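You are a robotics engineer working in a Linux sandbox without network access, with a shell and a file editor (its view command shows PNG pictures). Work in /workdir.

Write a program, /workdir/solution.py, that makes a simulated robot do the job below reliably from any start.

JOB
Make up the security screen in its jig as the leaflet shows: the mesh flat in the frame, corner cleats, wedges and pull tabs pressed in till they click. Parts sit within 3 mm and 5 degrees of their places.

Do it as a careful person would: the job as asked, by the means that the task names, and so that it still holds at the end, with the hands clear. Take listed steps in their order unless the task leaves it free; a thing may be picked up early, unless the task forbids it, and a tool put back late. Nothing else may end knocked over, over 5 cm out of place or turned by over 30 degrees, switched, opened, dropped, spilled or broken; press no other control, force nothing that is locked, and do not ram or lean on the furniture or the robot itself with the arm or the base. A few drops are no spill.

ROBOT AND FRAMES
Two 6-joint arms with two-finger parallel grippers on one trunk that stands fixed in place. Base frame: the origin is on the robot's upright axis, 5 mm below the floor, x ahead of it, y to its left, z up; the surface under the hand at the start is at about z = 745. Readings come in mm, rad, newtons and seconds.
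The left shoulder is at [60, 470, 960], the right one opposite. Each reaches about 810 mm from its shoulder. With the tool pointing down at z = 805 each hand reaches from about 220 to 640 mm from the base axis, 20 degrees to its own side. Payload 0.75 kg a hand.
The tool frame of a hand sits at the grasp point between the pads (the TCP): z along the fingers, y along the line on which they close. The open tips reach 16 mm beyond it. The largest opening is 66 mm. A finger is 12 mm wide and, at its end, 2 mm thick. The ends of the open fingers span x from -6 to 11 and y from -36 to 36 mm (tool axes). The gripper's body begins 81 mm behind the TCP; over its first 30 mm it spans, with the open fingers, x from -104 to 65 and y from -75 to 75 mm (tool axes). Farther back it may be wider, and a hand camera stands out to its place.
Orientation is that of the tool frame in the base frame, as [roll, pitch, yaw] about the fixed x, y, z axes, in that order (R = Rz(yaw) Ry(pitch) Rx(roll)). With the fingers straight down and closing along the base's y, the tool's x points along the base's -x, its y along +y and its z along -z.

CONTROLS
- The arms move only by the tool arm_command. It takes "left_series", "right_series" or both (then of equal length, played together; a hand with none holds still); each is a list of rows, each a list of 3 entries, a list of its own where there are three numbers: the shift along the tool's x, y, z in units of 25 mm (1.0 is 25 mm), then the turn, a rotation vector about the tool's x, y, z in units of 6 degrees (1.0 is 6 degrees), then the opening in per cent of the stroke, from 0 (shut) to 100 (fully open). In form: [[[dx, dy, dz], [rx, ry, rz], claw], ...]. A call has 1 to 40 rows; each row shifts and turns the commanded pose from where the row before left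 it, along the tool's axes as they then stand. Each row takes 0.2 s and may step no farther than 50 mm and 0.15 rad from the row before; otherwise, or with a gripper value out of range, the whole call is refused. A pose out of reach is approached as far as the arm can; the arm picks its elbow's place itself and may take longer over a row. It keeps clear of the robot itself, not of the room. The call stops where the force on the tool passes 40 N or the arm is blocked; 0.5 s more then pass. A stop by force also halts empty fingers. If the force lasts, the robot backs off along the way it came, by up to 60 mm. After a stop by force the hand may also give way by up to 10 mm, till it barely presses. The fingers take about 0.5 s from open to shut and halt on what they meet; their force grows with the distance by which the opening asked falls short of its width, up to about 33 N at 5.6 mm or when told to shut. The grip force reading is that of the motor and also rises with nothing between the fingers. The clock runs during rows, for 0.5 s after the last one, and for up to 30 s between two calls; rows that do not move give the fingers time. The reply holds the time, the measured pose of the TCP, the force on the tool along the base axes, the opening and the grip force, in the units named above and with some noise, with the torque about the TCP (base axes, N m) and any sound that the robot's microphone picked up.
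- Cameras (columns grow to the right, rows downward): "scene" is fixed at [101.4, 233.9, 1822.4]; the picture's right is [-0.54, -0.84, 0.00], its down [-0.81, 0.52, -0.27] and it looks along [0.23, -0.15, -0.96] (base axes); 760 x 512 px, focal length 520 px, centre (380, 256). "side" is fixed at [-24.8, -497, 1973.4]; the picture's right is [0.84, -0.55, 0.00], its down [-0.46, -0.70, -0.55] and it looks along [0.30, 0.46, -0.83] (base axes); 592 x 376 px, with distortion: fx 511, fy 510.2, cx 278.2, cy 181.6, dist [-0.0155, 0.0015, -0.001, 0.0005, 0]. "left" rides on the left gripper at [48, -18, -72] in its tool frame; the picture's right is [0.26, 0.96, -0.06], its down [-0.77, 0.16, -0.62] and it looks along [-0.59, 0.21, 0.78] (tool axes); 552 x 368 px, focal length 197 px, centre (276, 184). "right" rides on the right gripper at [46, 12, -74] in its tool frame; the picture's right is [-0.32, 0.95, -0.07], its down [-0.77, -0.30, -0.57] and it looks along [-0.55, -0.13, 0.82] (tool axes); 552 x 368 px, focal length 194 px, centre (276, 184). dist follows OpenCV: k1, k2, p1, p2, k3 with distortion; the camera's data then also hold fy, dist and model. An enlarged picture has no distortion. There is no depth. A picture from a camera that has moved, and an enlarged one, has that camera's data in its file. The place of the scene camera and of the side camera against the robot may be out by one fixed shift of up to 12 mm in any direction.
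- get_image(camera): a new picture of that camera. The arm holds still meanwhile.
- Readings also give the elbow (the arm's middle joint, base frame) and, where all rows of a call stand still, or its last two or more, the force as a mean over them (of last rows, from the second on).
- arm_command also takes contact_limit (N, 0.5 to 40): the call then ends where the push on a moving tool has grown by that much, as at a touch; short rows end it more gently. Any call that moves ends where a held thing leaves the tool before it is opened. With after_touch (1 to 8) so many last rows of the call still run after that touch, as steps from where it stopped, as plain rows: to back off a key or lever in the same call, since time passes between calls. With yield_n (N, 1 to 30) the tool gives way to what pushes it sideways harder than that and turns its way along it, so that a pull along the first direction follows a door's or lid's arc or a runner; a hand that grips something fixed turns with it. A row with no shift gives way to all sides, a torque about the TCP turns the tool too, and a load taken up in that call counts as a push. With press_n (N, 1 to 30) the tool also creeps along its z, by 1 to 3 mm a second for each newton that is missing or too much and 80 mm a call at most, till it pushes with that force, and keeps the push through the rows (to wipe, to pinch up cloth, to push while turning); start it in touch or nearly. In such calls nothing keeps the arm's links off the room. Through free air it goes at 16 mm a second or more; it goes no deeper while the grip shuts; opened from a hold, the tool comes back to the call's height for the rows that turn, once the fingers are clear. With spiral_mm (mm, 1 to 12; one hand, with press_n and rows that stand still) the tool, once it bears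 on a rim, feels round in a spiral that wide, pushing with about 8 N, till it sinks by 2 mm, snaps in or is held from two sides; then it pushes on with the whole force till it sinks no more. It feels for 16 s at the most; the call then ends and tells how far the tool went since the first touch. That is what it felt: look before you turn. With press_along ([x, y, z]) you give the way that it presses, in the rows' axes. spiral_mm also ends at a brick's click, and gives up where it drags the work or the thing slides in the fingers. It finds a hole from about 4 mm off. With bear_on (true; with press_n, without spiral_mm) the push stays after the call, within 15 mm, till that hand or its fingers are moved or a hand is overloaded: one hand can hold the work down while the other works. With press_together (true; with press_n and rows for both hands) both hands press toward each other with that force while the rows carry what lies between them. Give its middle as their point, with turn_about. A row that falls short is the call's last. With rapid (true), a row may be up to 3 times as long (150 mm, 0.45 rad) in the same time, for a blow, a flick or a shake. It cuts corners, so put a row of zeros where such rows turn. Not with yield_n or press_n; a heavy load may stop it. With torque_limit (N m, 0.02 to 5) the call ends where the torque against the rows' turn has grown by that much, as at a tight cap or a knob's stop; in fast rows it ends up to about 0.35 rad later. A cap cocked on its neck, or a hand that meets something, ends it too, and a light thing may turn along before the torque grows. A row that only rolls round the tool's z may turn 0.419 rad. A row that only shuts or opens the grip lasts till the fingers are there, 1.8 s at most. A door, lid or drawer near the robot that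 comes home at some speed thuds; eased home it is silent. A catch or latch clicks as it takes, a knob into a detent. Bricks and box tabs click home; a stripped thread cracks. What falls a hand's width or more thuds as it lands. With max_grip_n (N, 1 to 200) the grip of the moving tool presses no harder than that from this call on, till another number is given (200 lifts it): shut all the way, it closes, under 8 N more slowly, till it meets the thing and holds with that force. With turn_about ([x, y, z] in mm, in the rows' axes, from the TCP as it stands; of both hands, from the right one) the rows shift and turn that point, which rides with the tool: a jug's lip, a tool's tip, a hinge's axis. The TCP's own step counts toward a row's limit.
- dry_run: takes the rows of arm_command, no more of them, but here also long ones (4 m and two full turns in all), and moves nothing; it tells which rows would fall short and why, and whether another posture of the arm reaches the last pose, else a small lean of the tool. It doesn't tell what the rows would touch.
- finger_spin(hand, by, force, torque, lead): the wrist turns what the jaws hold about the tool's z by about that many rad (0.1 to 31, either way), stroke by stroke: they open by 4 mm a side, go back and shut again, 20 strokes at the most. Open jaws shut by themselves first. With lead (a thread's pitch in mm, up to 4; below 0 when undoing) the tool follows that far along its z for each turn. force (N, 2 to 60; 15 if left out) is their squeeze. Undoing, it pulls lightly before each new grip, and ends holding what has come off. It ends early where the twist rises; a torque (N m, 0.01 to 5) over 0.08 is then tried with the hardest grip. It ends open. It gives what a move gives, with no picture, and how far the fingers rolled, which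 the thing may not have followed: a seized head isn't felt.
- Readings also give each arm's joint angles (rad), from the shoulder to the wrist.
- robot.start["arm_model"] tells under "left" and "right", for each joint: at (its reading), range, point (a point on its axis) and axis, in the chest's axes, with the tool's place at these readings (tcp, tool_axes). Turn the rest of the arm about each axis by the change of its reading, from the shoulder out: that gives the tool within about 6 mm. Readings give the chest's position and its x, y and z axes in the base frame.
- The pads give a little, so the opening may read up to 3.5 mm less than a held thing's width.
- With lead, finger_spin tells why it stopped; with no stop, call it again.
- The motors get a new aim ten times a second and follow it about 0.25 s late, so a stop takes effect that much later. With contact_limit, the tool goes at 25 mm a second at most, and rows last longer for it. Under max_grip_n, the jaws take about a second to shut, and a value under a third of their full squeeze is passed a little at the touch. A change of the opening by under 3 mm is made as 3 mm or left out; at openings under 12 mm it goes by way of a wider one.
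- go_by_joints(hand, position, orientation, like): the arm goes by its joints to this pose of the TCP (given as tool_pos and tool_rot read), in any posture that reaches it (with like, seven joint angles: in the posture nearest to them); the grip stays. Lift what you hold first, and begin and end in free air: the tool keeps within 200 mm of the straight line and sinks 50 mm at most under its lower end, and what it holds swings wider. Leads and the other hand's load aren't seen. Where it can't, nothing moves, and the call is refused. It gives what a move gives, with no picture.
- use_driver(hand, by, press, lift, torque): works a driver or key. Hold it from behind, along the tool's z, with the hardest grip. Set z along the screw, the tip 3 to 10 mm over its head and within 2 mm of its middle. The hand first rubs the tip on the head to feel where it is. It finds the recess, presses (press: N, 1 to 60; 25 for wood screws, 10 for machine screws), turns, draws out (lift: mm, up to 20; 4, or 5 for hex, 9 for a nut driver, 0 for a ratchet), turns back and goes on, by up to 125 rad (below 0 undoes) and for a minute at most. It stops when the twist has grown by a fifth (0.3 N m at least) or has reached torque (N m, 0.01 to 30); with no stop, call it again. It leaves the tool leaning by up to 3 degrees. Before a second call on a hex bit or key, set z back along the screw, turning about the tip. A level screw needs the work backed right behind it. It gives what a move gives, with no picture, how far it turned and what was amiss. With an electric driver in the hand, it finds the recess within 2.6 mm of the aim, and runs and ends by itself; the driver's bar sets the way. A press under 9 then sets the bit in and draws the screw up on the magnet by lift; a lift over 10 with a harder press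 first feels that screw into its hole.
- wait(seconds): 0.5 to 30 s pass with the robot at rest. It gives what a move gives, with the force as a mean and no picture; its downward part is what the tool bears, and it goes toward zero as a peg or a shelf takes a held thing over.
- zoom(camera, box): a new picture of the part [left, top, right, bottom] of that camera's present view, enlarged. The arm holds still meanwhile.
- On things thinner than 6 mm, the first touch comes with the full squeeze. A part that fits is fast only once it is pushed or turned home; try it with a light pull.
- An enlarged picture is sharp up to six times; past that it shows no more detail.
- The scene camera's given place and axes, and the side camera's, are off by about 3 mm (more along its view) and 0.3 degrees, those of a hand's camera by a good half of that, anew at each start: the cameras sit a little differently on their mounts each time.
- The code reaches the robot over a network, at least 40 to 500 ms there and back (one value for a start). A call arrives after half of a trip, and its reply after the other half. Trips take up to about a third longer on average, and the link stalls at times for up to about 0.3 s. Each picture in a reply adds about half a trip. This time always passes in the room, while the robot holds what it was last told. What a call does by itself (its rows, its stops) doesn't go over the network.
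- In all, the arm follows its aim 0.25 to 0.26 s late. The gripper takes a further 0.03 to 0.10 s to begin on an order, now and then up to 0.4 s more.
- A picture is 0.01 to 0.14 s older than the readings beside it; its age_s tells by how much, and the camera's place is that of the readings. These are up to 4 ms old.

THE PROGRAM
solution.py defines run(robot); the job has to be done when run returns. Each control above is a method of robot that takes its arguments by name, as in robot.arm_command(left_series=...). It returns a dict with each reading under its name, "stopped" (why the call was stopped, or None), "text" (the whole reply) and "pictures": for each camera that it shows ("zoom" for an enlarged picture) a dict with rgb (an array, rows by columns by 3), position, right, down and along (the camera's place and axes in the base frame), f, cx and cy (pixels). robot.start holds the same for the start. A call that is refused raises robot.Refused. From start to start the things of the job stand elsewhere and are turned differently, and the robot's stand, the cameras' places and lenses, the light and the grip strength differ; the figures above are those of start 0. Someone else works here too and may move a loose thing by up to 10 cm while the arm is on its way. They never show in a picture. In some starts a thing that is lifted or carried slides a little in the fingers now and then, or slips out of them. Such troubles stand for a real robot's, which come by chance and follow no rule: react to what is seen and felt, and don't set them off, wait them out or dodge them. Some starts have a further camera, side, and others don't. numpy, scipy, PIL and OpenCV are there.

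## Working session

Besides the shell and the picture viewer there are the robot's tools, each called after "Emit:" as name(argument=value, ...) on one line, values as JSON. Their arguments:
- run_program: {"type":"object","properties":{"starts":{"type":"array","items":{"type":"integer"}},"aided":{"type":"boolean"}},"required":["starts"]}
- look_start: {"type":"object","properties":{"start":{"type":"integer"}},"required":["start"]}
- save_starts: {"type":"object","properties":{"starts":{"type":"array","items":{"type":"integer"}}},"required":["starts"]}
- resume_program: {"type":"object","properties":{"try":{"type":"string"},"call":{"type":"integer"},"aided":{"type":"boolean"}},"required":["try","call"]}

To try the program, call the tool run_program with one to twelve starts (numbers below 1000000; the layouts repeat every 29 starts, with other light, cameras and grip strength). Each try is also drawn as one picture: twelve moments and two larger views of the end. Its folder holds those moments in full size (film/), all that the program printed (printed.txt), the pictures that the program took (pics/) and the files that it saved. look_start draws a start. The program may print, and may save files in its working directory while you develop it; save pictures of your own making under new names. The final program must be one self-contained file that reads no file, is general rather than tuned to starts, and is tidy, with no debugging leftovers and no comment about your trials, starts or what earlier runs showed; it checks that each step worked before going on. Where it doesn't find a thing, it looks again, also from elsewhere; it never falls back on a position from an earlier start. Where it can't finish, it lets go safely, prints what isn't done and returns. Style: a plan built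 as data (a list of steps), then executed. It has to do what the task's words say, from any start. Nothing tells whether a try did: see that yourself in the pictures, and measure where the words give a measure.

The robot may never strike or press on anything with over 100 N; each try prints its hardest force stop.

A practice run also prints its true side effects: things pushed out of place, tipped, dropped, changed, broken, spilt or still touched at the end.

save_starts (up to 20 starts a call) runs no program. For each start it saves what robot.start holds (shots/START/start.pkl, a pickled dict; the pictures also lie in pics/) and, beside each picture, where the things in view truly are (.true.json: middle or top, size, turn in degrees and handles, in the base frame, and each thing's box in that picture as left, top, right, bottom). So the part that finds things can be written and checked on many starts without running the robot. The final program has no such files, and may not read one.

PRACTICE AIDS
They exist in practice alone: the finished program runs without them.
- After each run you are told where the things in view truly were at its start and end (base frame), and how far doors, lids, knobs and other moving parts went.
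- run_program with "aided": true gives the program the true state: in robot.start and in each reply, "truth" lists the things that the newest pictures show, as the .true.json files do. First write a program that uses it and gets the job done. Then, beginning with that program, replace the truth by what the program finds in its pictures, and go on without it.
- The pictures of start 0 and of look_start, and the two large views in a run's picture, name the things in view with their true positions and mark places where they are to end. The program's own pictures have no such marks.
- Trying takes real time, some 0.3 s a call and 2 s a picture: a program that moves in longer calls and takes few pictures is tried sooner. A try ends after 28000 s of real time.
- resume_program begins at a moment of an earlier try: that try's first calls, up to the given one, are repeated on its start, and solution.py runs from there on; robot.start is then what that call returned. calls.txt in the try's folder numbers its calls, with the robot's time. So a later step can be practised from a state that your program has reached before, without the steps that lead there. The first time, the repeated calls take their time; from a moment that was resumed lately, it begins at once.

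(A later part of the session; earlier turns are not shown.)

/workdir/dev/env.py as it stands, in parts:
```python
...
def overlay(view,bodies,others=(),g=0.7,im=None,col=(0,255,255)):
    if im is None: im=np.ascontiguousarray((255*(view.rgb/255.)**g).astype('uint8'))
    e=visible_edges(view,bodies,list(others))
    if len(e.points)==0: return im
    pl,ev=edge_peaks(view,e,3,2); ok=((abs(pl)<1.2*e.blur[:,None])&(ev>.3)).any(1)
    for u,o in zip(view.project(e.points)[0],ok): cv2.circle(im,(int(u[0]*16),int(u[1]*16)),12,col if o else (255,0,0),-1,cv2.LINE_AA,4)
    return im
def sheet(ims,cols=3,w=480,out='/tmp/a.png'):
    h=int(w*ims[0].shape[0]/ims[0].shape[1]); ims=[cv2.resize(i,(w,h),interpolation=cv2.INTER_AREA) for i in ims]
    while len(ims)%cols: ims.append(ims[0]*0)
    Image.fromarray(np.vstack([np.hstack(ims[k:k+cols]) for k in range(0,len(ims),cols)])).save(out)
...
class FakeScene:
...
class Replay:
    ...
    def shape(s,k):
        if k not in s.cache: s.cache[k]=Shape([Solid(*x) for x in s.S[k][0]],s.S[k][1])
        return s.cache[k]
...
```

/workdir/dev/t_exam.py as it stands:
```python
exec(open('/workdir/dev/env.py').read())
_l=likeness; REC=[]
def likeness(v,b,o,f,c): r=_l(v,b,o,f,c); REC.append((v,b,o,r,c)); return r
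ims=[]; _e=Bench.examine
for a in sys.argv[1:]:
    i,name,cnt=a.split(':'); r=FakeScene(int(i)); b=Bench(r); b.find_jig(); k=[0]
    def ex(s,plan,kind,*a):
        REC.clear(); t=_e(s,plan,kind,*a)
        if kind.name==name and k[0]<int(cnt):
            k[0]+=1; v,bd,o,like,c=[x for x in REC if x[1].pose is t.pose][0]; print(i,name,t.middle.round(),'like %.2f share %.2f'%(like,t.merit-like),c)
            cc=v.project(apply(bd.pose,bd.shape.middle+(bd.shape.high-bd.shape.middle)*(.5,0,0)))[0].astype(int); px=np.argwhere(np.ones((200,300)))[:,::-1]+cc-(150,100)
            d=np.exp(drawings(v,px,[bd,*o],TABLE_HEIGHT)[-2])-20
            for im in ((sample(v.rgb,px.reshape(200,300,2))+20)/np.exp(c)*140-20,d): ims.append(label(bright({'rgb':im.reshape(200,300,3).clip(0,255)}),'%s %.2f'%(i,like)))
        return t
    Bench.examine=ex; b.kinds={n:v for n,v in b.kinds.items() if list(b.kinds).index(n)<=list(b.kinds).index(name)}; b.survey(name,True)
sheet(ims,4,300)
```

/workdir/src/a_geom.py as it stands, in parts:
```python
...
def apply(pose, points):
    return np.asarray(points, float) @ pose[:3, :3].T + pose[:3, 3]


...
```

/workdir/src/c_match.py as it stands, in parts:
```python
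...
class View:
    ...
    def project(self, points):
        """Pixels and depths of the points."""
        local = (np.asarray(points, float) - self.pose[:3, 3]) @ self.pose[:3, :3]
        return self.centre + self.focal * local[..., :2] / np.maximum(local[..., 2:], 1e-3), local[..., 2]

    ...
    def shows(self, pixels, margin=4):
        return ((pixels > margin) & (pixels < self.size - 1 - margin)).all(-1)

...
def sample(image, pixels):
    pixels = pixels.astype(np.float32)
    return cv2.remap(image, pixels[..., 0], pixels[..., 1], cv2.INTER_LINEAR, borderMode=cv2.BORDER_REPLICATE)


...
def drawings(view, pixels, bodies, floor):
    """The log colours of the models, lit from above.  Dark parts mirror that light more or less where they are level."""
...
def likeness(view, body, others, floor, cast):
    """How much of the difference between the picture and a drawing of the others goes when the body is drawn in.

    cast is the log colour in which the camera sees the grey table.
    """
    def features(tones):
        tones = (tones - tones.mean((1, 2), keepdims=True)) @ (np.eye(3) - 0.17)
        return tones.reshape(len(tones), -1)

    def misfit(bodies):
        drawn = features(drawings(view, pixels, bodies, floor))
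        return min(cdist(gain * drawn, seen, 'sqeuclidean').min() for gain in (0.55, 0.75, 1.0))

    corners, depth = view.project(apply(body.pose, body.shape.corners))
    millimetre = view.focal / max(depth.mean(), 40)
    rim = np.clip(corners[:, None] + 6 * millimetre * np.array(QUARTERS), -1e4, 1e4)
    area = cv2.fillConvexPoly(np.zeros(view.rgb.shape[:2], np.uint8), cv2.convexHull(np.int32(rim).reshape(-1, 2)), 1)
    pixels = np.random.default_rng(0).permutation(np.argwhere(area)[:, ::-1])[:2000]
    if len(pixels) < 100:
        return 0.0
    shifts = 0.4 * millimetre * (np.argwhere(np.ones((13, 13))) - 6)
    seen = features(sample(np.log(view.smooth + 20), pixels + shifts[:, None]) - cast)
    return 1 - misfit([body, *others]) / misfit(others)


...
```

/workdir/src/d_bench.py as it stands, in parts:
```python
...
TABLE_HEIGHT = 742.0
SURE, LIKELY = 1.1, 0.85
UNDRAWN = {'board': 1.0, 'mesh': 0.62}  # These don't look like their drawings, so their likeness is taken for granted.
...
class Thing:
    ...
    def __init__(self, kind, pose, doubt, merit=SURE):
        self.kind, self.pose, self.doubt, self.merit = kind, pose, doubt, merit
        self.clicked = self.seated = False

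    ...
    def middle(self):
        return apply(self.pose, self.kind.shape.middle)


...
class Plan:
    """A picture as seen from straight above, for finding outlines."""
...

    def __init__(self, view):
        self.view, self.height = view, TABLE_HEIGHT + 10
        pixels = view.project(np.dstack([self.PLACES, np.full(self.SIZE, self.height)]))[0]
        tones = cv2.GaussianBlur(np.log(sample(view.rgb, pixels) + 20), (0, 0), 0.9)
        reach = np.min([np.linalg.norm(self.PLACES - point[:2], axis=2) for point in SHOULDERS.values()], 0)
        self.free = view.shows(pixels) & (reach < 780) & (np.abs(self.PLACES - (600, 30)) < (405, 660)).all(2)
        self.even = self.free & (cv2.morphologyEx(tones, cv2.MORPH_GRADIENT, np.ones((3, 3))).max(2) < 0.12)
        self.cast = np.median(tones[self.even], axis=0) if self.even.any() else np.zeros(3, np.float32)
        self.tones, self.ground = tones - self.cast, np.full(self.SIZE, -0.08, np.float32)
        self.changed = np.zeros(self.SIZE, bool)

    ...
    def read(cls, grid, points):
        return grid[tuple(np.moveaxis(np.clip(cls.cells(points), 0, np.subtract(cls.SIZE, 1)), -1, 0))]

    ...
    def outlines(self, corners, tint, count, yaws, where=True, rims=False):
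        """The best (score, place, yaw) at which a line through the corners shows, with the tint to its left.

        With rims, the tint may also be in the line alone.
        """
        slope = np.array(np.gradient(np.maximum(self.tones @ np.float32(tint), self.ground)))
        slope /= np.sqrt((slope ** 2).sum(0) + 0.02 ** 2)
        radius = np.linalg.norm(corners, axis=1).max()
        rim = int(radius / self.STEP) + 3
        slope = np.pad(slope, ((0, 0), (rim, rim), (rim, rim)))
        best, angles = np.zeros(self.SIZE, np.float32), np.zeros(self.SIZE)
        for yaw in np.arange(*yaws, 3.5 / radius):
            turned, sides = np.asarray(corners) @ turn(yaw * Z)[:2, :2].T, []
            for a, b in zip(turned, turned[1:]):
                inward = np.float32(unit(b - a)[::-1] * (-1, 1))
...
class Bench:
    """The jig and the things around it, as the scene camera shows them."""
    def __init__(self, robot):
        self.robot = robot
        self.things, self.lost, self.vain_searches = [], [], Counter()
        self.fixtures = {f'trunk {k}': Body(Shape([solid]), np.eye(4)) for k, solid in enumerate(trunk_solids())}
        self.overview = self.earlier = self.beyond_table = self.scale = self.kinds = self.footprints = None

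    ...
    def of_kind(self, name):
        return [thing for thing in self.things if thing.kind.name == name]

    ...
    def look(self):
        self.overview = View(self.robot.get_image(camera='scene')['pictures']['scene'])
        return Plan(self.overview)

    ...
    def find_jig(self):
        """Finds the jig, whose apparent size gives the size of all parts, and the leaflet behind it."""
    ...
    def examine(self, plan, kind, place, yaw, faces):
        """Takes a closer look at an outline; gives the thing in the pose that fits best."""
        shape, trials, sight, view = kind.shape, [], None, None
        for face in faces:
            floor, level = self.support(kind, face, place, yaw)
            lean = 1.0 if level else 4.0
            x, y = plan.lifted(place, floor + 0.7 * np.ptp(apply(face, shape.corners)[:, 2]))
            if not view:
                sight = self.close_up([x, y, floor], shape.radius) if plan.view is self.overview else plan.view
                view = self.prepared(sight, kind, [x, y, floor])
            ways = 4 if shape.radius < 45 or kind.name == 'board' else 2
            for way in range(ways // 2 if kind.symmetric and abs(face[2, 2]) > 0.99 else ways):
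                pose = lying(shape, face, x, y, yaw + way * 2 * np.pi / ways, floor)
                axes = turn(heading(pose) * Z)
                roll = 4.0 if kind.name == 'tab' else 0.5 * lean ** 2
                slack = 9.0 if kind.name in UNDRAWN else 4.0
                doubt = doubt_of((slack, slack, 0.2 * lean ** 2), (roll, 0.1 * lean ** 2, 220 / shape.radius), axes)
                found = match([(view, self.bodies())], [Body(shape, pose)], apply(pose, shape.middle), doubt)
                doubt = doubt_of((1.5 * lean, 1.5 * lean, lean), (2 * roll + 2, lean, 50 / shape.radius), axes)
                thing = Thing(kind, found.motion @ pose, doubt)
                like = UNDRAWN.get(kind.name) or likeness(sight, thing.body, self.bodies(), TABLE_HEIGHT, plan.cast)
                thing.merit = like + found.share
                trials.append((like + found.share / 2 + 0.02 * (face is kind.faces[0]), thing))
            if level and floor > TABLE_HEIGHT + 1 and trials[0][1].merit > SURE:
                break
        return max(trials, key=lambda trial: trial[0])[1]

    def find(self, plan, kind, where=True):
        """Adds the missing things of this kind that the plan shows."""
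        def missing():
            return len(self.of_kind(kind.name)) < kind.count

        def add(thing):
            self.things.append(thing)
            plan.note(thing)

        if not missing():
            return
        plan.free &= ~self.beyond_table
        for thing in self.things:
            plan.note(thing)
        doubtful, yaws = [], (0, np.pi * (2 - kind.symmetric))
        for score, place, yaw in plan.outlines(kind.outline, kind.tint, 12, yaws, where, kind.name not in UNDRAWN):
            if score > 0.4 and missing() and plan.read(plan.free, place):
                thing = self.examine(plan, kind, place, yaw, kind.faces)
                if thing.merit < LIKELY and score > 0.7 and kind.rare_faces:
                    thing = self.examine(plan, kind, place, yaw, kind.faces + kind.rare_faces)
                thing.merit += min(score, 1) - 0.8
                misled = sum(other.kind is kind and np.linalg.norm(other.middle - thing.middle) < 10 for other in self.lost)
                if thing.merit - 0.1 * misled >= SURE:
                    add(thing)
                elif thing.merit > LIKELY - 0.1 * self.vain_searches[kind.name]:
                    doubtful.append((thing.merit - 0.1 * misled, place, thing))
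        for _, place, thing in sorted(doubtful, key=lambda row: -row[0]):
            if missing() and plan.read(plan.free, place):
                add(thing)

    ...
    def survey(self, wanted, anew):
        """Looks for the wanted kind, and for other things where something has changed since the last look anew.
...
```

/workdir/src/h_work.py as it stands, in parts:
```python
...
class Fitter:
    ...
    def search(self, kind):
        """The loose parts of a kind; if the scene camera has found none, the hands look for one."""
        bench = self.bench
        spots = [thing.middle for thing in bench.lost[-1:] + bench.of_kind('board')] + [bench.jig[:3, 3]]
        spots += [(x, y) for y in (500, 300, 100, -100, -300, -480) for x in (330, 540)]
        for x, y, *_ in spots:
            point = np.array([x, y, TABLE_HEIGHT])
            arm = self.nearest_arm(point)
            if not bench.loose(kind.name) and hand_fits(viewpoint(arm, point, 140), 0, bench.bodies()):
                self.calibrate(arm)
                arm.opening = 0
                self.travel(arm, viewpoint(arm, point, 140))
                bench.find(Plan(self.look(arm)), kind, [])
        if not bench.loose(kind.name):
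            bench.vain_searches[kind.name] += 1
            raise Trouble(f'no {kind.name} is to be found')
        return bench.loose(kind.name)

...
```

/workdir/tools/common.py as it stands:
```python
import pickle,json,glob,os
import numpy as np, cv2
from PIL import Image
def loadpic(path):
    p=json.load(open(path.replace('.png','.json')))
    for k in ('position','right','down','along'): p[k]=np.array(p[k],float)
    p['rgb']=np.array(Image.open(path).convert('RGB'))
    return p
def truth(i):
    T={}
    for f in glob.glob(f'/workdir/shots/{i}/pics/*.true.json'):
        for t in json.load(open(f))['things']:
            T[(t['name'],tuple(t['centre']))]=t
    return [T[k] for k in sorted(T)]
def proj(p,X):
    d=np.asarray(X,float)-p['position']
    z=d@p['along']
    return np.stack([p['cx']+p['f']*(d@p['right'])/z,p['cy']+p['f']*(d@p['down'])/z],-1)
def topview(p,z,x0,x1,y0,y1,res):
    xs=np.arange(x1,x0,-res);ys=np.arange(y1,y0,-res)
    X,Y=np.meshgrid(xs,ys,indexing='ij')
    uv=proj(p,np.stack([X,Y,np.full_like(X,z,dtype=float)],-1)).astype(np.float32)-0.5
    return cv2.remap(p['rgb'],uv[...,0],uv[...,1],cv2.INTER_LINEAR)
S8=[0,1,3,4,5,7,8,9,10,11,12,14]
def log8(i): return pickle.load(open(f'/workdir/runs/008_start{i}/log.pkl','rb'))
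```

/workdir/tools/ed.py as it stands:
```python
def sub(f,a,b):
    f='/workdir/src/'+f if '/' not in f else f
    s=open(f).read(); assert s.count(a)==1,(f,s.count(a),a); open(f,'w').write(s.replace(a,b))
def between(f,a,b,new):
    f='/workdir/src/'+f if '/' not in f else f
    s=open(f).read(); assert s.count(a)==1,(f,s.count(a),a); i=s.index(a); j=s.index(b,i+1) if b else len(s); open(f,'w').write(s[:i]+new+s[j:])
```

View /tmp/a.png

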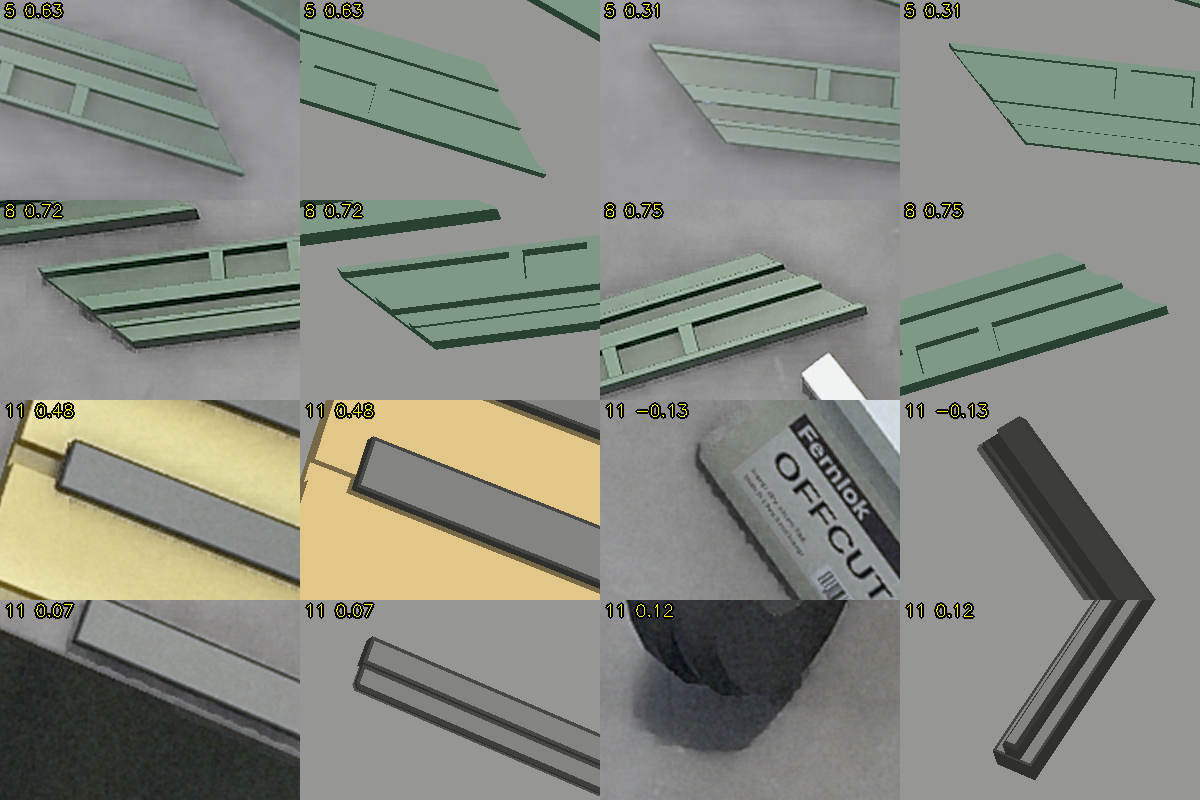

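```bash
cd /workdir && cat > /tmp/e.py <<'E'
exec(open('/workdir/tools/ed.py').read())
sub('d_bench.py','''    def __init__(self, view):
        self.view, self.height''','''    def __init__(self, view, beyond_table):
        self.view, self.height''')
sub('d_bench.py','''        self.free = view.shows(pixels) & (reach < 780)''','''        self.shown = view.shows(pixels) & ~beyond_table
        self.free = self.shown & (reach < 780)''')
sub('d_bench.py',"slope /= np.sqrt((slope ** 2).sum(0) + 0.02 ** 2)","slope *= self.shown / np.sqrt((slope ** 2).sum(0) + 0.02 ** 2)")
sub('d_bench.py',"        plan.free &= ~self.beyond_table\n","")
sub('d_bench.py',"self.overview = self.earlier = self.beyond_table = self.scale = self.kinds = self.footprints = None","self.overview = self.earlier = self.scale = self.kinds = self.footprints = None\n        self.beyond_table = np.zeros(Plan.SIZE, bool)")
sub('d_bench.py',"return Plan(self.overview)","return Plan(self.overview, self.beyond_table)")
sub('h_work.py',"bench.find(Plan(self.look(arm)), kind, [])","bench.find(Plan(self.look(arm), bench.beyond_table), kind)")
E
python3 /tmp/e.py; python3 dev/t_exam.py "11:short wedge:3"; cat > dev/t_phantom.py <<'E'
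exec(open('/workdir/dev/env.py').read())
for i in map(int,sys.argv[1:]):
    LIKELY=.85; r=FakeScene(i); b=Bench(r); b.find_jig(); b.survey('tab',True); real=list(b.things); LIKELY=-1; out=''
    for k in b.kinds.values():
        b.things=list(real); b.find(b.look(),k._replace(count=len(b.of_kind(k.name))+1))
        if len(b.things)>len(real): t=b.things[-1]; out+=' %s%d%s'%(''.join(w[0] for w in k.name.split()),100*t.merit,t.middle[:2].round() if t.merit>.55 else '')
    print(i,len(real),'low',sorted(round(float(t.merit),2) for t in real)[:3],'phantoms',out,flush=True)
E
(python3 dev/t_phantom.py 0 1 3 4 5 7 > /tmp/s1 2>&1 & python3 dev/t_phantom.py 8 9 10 11 12 14 > /tmp/s2 2>&1; wait); cat /tmp/s1 /tmp/s2
```

```text
11 short wedge [ 372. -267.  759.] like 0.48 share 0.75 [4.91 4.85 4.67]
11 short wedge [ 827. -468.  749.] like -0.13 share 0.28 [4.91 4.85 4.67]
11 short wedge [ 262. -191.  750.] like 0.07 share 0.37 [4.91 4.85 4.67]
Still running in the background as job /tmp/bash_jobs.1000/0bb85ff53814 (pid 7791).
```

```bash
cd /workdir && cat /tmp/s1 /tmp/s2; kill -- -$(cat /tmp/bash_jobs.1000/0bb85ff53814/pid); cat > /tmp/q.py <<'E'
exec(open('/workdir/dev/env.py').read())
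r=FakeScene(11); b=Bench(r); b.find_jig(); plan=b.look(); k=b.kinds['short wedge']
where=np.linalg.norm(plan.PLACES-(275,-191),axis=2)<30
C=plan.outlines(k.outline,k.tint,3,(0,np.pi),where,True); print(C)
_l=likeness; ims=[]
def likeness(v,bd,o,f,c): r=_l(v,bd,o,f,c); print(apply(bd.pose,bd.shape.middle),round(r,2)); ims.append(overlay(v,[bd],o)[100:400,150:600]); return r
t=b.examine(plan,k,C[0][1],C[0][2],k.faces)
sheet(ims,3,450)
E
python3 /tmp/q.py
```

```text
0 16 low [1.28, 1.35, 1.36] phantoms  b171[ 334. -225.] m77[ 334. -240.] lb-69 sb-19 lw62[ 396. -220.] sw53 c3 t64[564. 222.]
1 16 low [1.26, 1.33, 1.37] phantoms  b180[ 412. -285.] m74[ 410. -300.] lb37 sb34 lw77[ 468. -267.] sw77[ 356. -101.] c-55 t59[378. 108.]
3 16 low [1.22, 1.39, 1.53] phantoms  b174[ 314. -258.] m71[ 297. -236.] lw79[ 374. -270.] sw28 c20 t55[635.  63.]
4 16 low [1.19, 1.41, 1.41] phantoms  b168[ 388. -291.] m79[ 367. -303.] sb-2 lw84[ 447. -313.] sw80[ 832. -525.] c-50 t60[796. 473.]
5 16 low [0.91, 1.17, 1.39] phantoms  b170[ 346. -437.] m75[ 341. -444.] lb-3 sb13 lw60[ 406. -451.] sw71[ 801. -637.] c16 t63[ 716. -257.]
8 16 low [1.03, 1.18, 1.2] phantoms  b163[ 449. -273.] m81[ 443. -288.] lb-38 sb17 lw115[ 452. -587.] sw81[ 323. -224.] c53 t67[ 313. -110.]
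9 16 low [1.17, 1.26, 1.32] phantoms  b172[ 389. -232.] m28 lb4 sb0 lw61[ 456. -225.] sw33 c-61 t31
10 16 low [1.23, 1.25, 1.4] phantoms  b159[ 404. -448.] m84[ 398. -460.] sb-8 lw68[ 465. -451.] sw64[ 714. -392.] c27 t61[ 722. -131.]
11 15 low [1.14, 1.24, 1.32] phantoms  b173[ 393. -266.] m75[ 392. -283.] lb-9 sb-6 lw70[ 457. -255.] sw58[242. 360.] t71[244. 320.]
12 16 low [1.15, 1.37, 1.42] phantoms  b185[ 377. -320.] m51 lb23 sb24 lw66[ 434. -290.] sw48 c-61 t48
[(np.float64(0.6899877786636353), array([ 277.5, -192.5]), np.float64(1.609496396324604)), (np.float64(0.5506030321121216), array([ 265., -175.]), np.float64(1.9671622621745162)), (np.float64(0.546035647392273), array([ 262.5, -195. ]), np.float64(1.9075512845328642))]
[ 276.86 -191.24  749.59] -0.17
[ 275.42 -191.66  748.47] -1.27
[ 265.05 -191.26  748.49] 0.01
[ 262.23 -191.24  750.15] 0.07
[ 277.57 -190.88  750.2 ] -0.5
[ 271.87 -192.35  749.65] -0.23
```

View /tmp/a.png

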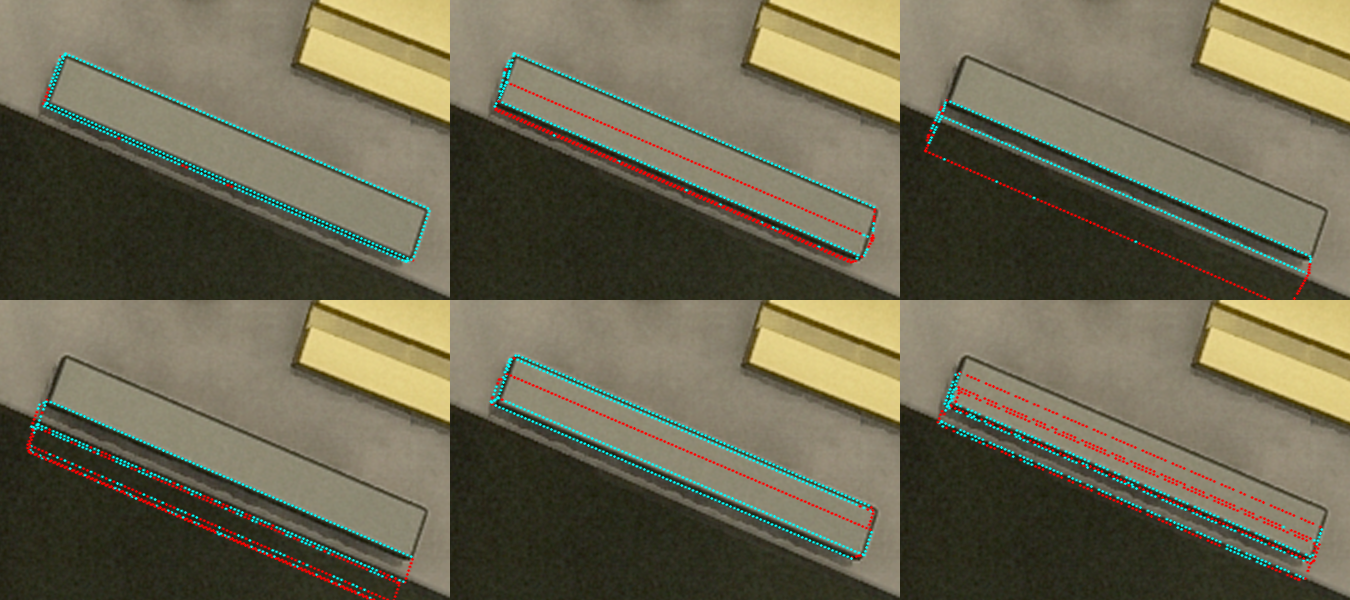

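```bash
cd /workdir && cat > /tmp/q.py <<'E'
exec(open('/workdir/dev/env.py').read())
r=FakeScene(11); b=Bench(r); b.find_jig(); plan=b.look(); k=b.kinds['short wedge']
_l=likeness; ims=[]
def likeness(v,bd,o,f,c):
    P=apply(bd.pose,[(0,y,15) for y in np.arange(-22,22,.8)]); px=v.project(P)[0]
    print((100*(sample(np.log(v.smooth+20),px[None])[0]-c).mean(1)).round().astype(int)); print((100*(drawings(v,px,[bd,*o],f)[-1].mean(1)-np.log(140))).round().astype(int)); return 0
t=b.examine(plan,k,np.array([277.5,-192.5]),1.61,k.faces[:1])
E
python3 /tmp/q.py
```

```text
[  -3   -3   -6   -6   -8   -5   -3   -5   -5   -6   -8   -9  -10  -10  -10  -14  -15   -8  -84  -27    2   -5   -2   -3   -4   -4   -4   -3   -5   -4   -1   -2   -3   -5   -5   -1  -25 -107 -108
  -89  -93  -67  -29  -39  -62 -120 -111 -113 -121 -131 -132 -126 -125 -120 -115]
[   0    0    0    0    0    0    0    0    0    0    0    0    0    0    0    0    0    0  -85    7    7    7    7    7    7    7    7    7    7    7    7    7    7    7    7    7    7  -85 -118
  -73    0    0    0    0    0    0    0    0    0    0    0    0    0    0    0]
```

```bash
cd /workdir && cat > /tmp/e.py <<'E'
exec(open('/workdir/tools/ed.py').read())
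sub('c_match.py',"return min(cdist(gain * drawn, seen, 'sqeuclidean').min() for gain in (0.55, 0.75, 1.0))","return np.min([cdist(gain * drawn, seen, 'sqeuclidean') / (seen ** 2).sum(1) for gain in (0.55, 0.75, 1.0)])")
sub('c_match.py',"corners[:, None] + 6 * millimetre","corners[:, None] + 5 * millimetre")
sub('d_bench.py',"thing.merit = like + found.share\n","thing.merit = min(like + found.share, 5 * like) * ~Plan.read(self.beyond_table, thing.middle)\n")
sub('d_bench.py',"SURE, LIKELY = 1.1, 0.85","SURE, LIKELY = 1.05, 0.75")
E
python3 /tmp/e.py;  python3 dev/t_exam.py "11:short wedge:3"; (timeout 500 python3 dev/t_survey.py 0 1 3 4 5 7 > /tmp/s1 2>&1 & timeout 500 python3 dev/t_survey.py 8 9 10 11 12 14 > /tmp/s2 2>&1; wait); cat /tmp/s1 /tmp/s2
```

```text
11 short wedge [ 372. -267.  759.] like 0.48 share 0.75 [4.91 4.85 4.67]
11 short wedge [ 824. -463.  750.] like 0.10 share 0.29 [4.91 4.85 4.67]
11 short wedge [ 277. -191.  750.] like 0.36 share 0.71 [4.91 4.85 4.67]
start 0 t 2.8 13.6 n 16 zooms 18 m128 lb169 lb181 sb176 sb163 lw138 lw140 sw155 sw135 c183 c174 c179 c172 t148 t145 b167
start 1 t 2.7 12.2 n 16 zooms 18 m126 lb183 lb172 sb164 sb163 lw168 lw170 sw160 sw178 c183 c184 c174 c182 t144 t138 b177
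start 3 t 2.8 14.1 n 16 zooms 19 m139 lb183 lb190 sb176 sb166 lw152 lw149 sw157 sw114 c174 c187 c175 c172 t165 t151 b166
start 4 t 2.5 12.8 n 16 zooms 18 m119 lb185 lb186 sb169 sb185 lw152 lw162 sw139 sw134 c179 c169 c171 c165 t173 t152 b168
start 5 t 2.7 18.3 n 16 zooms 26 m117 lb160 lb159 sb142 sb96 lw163 lw156 sw161 sw174 c164 c176 c161 c158 t140 t139 b166
start 7 t 2.7 14.2 n 16 zooms 18 m124 lb185 lb188 sb190 sb176 lw167 lw164 sw128 sw142 c171 c178 c165 c167 t150 t131 b161
start 8 t 2.9 14.8 n 16 zooms 18 m118 lb186 lb174 sb156 sb157 lw159 lw150 sw131 sw140 c175 c181 c185 c177 t112 t129 b164
start 9 t 2.6 13.6 n 16 zooms 18 m117 lb191 lb191 sb187 sb187 lw181 lw145 sw131 sw134 c166 c173 c173 c168 t156 t133 b156
start 10 t 2.8 13.9 n 16 zooms 18 m124 lb149 lb160 sb162 sb125 lw173 lw162 sw164 sw146 c179 c163 c180 c185 t172 t143 b170
start 11 t 2.6 26.4 n 16 zooms 28 m114 lb169 lb156 sb178 sb178 lw135 lw124 sw124 sw96 c177 c183 c175 c180 t152 t134 b169
start 12 t 2.7 12.9 n 16 zooms 18 m141 lb148 lb170 sb163 sb179 lw172 lw150 sw166 sw144 c188 c189 c180 c182 t144 t120 b168
start 14 t 2.7 14.5 n 16 zooms 19 m147 lb178 lb170 sb168 sb162 lw171 lw154 sw135 sw146 c170 c166 c159 c163 t132 t131 b165
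```

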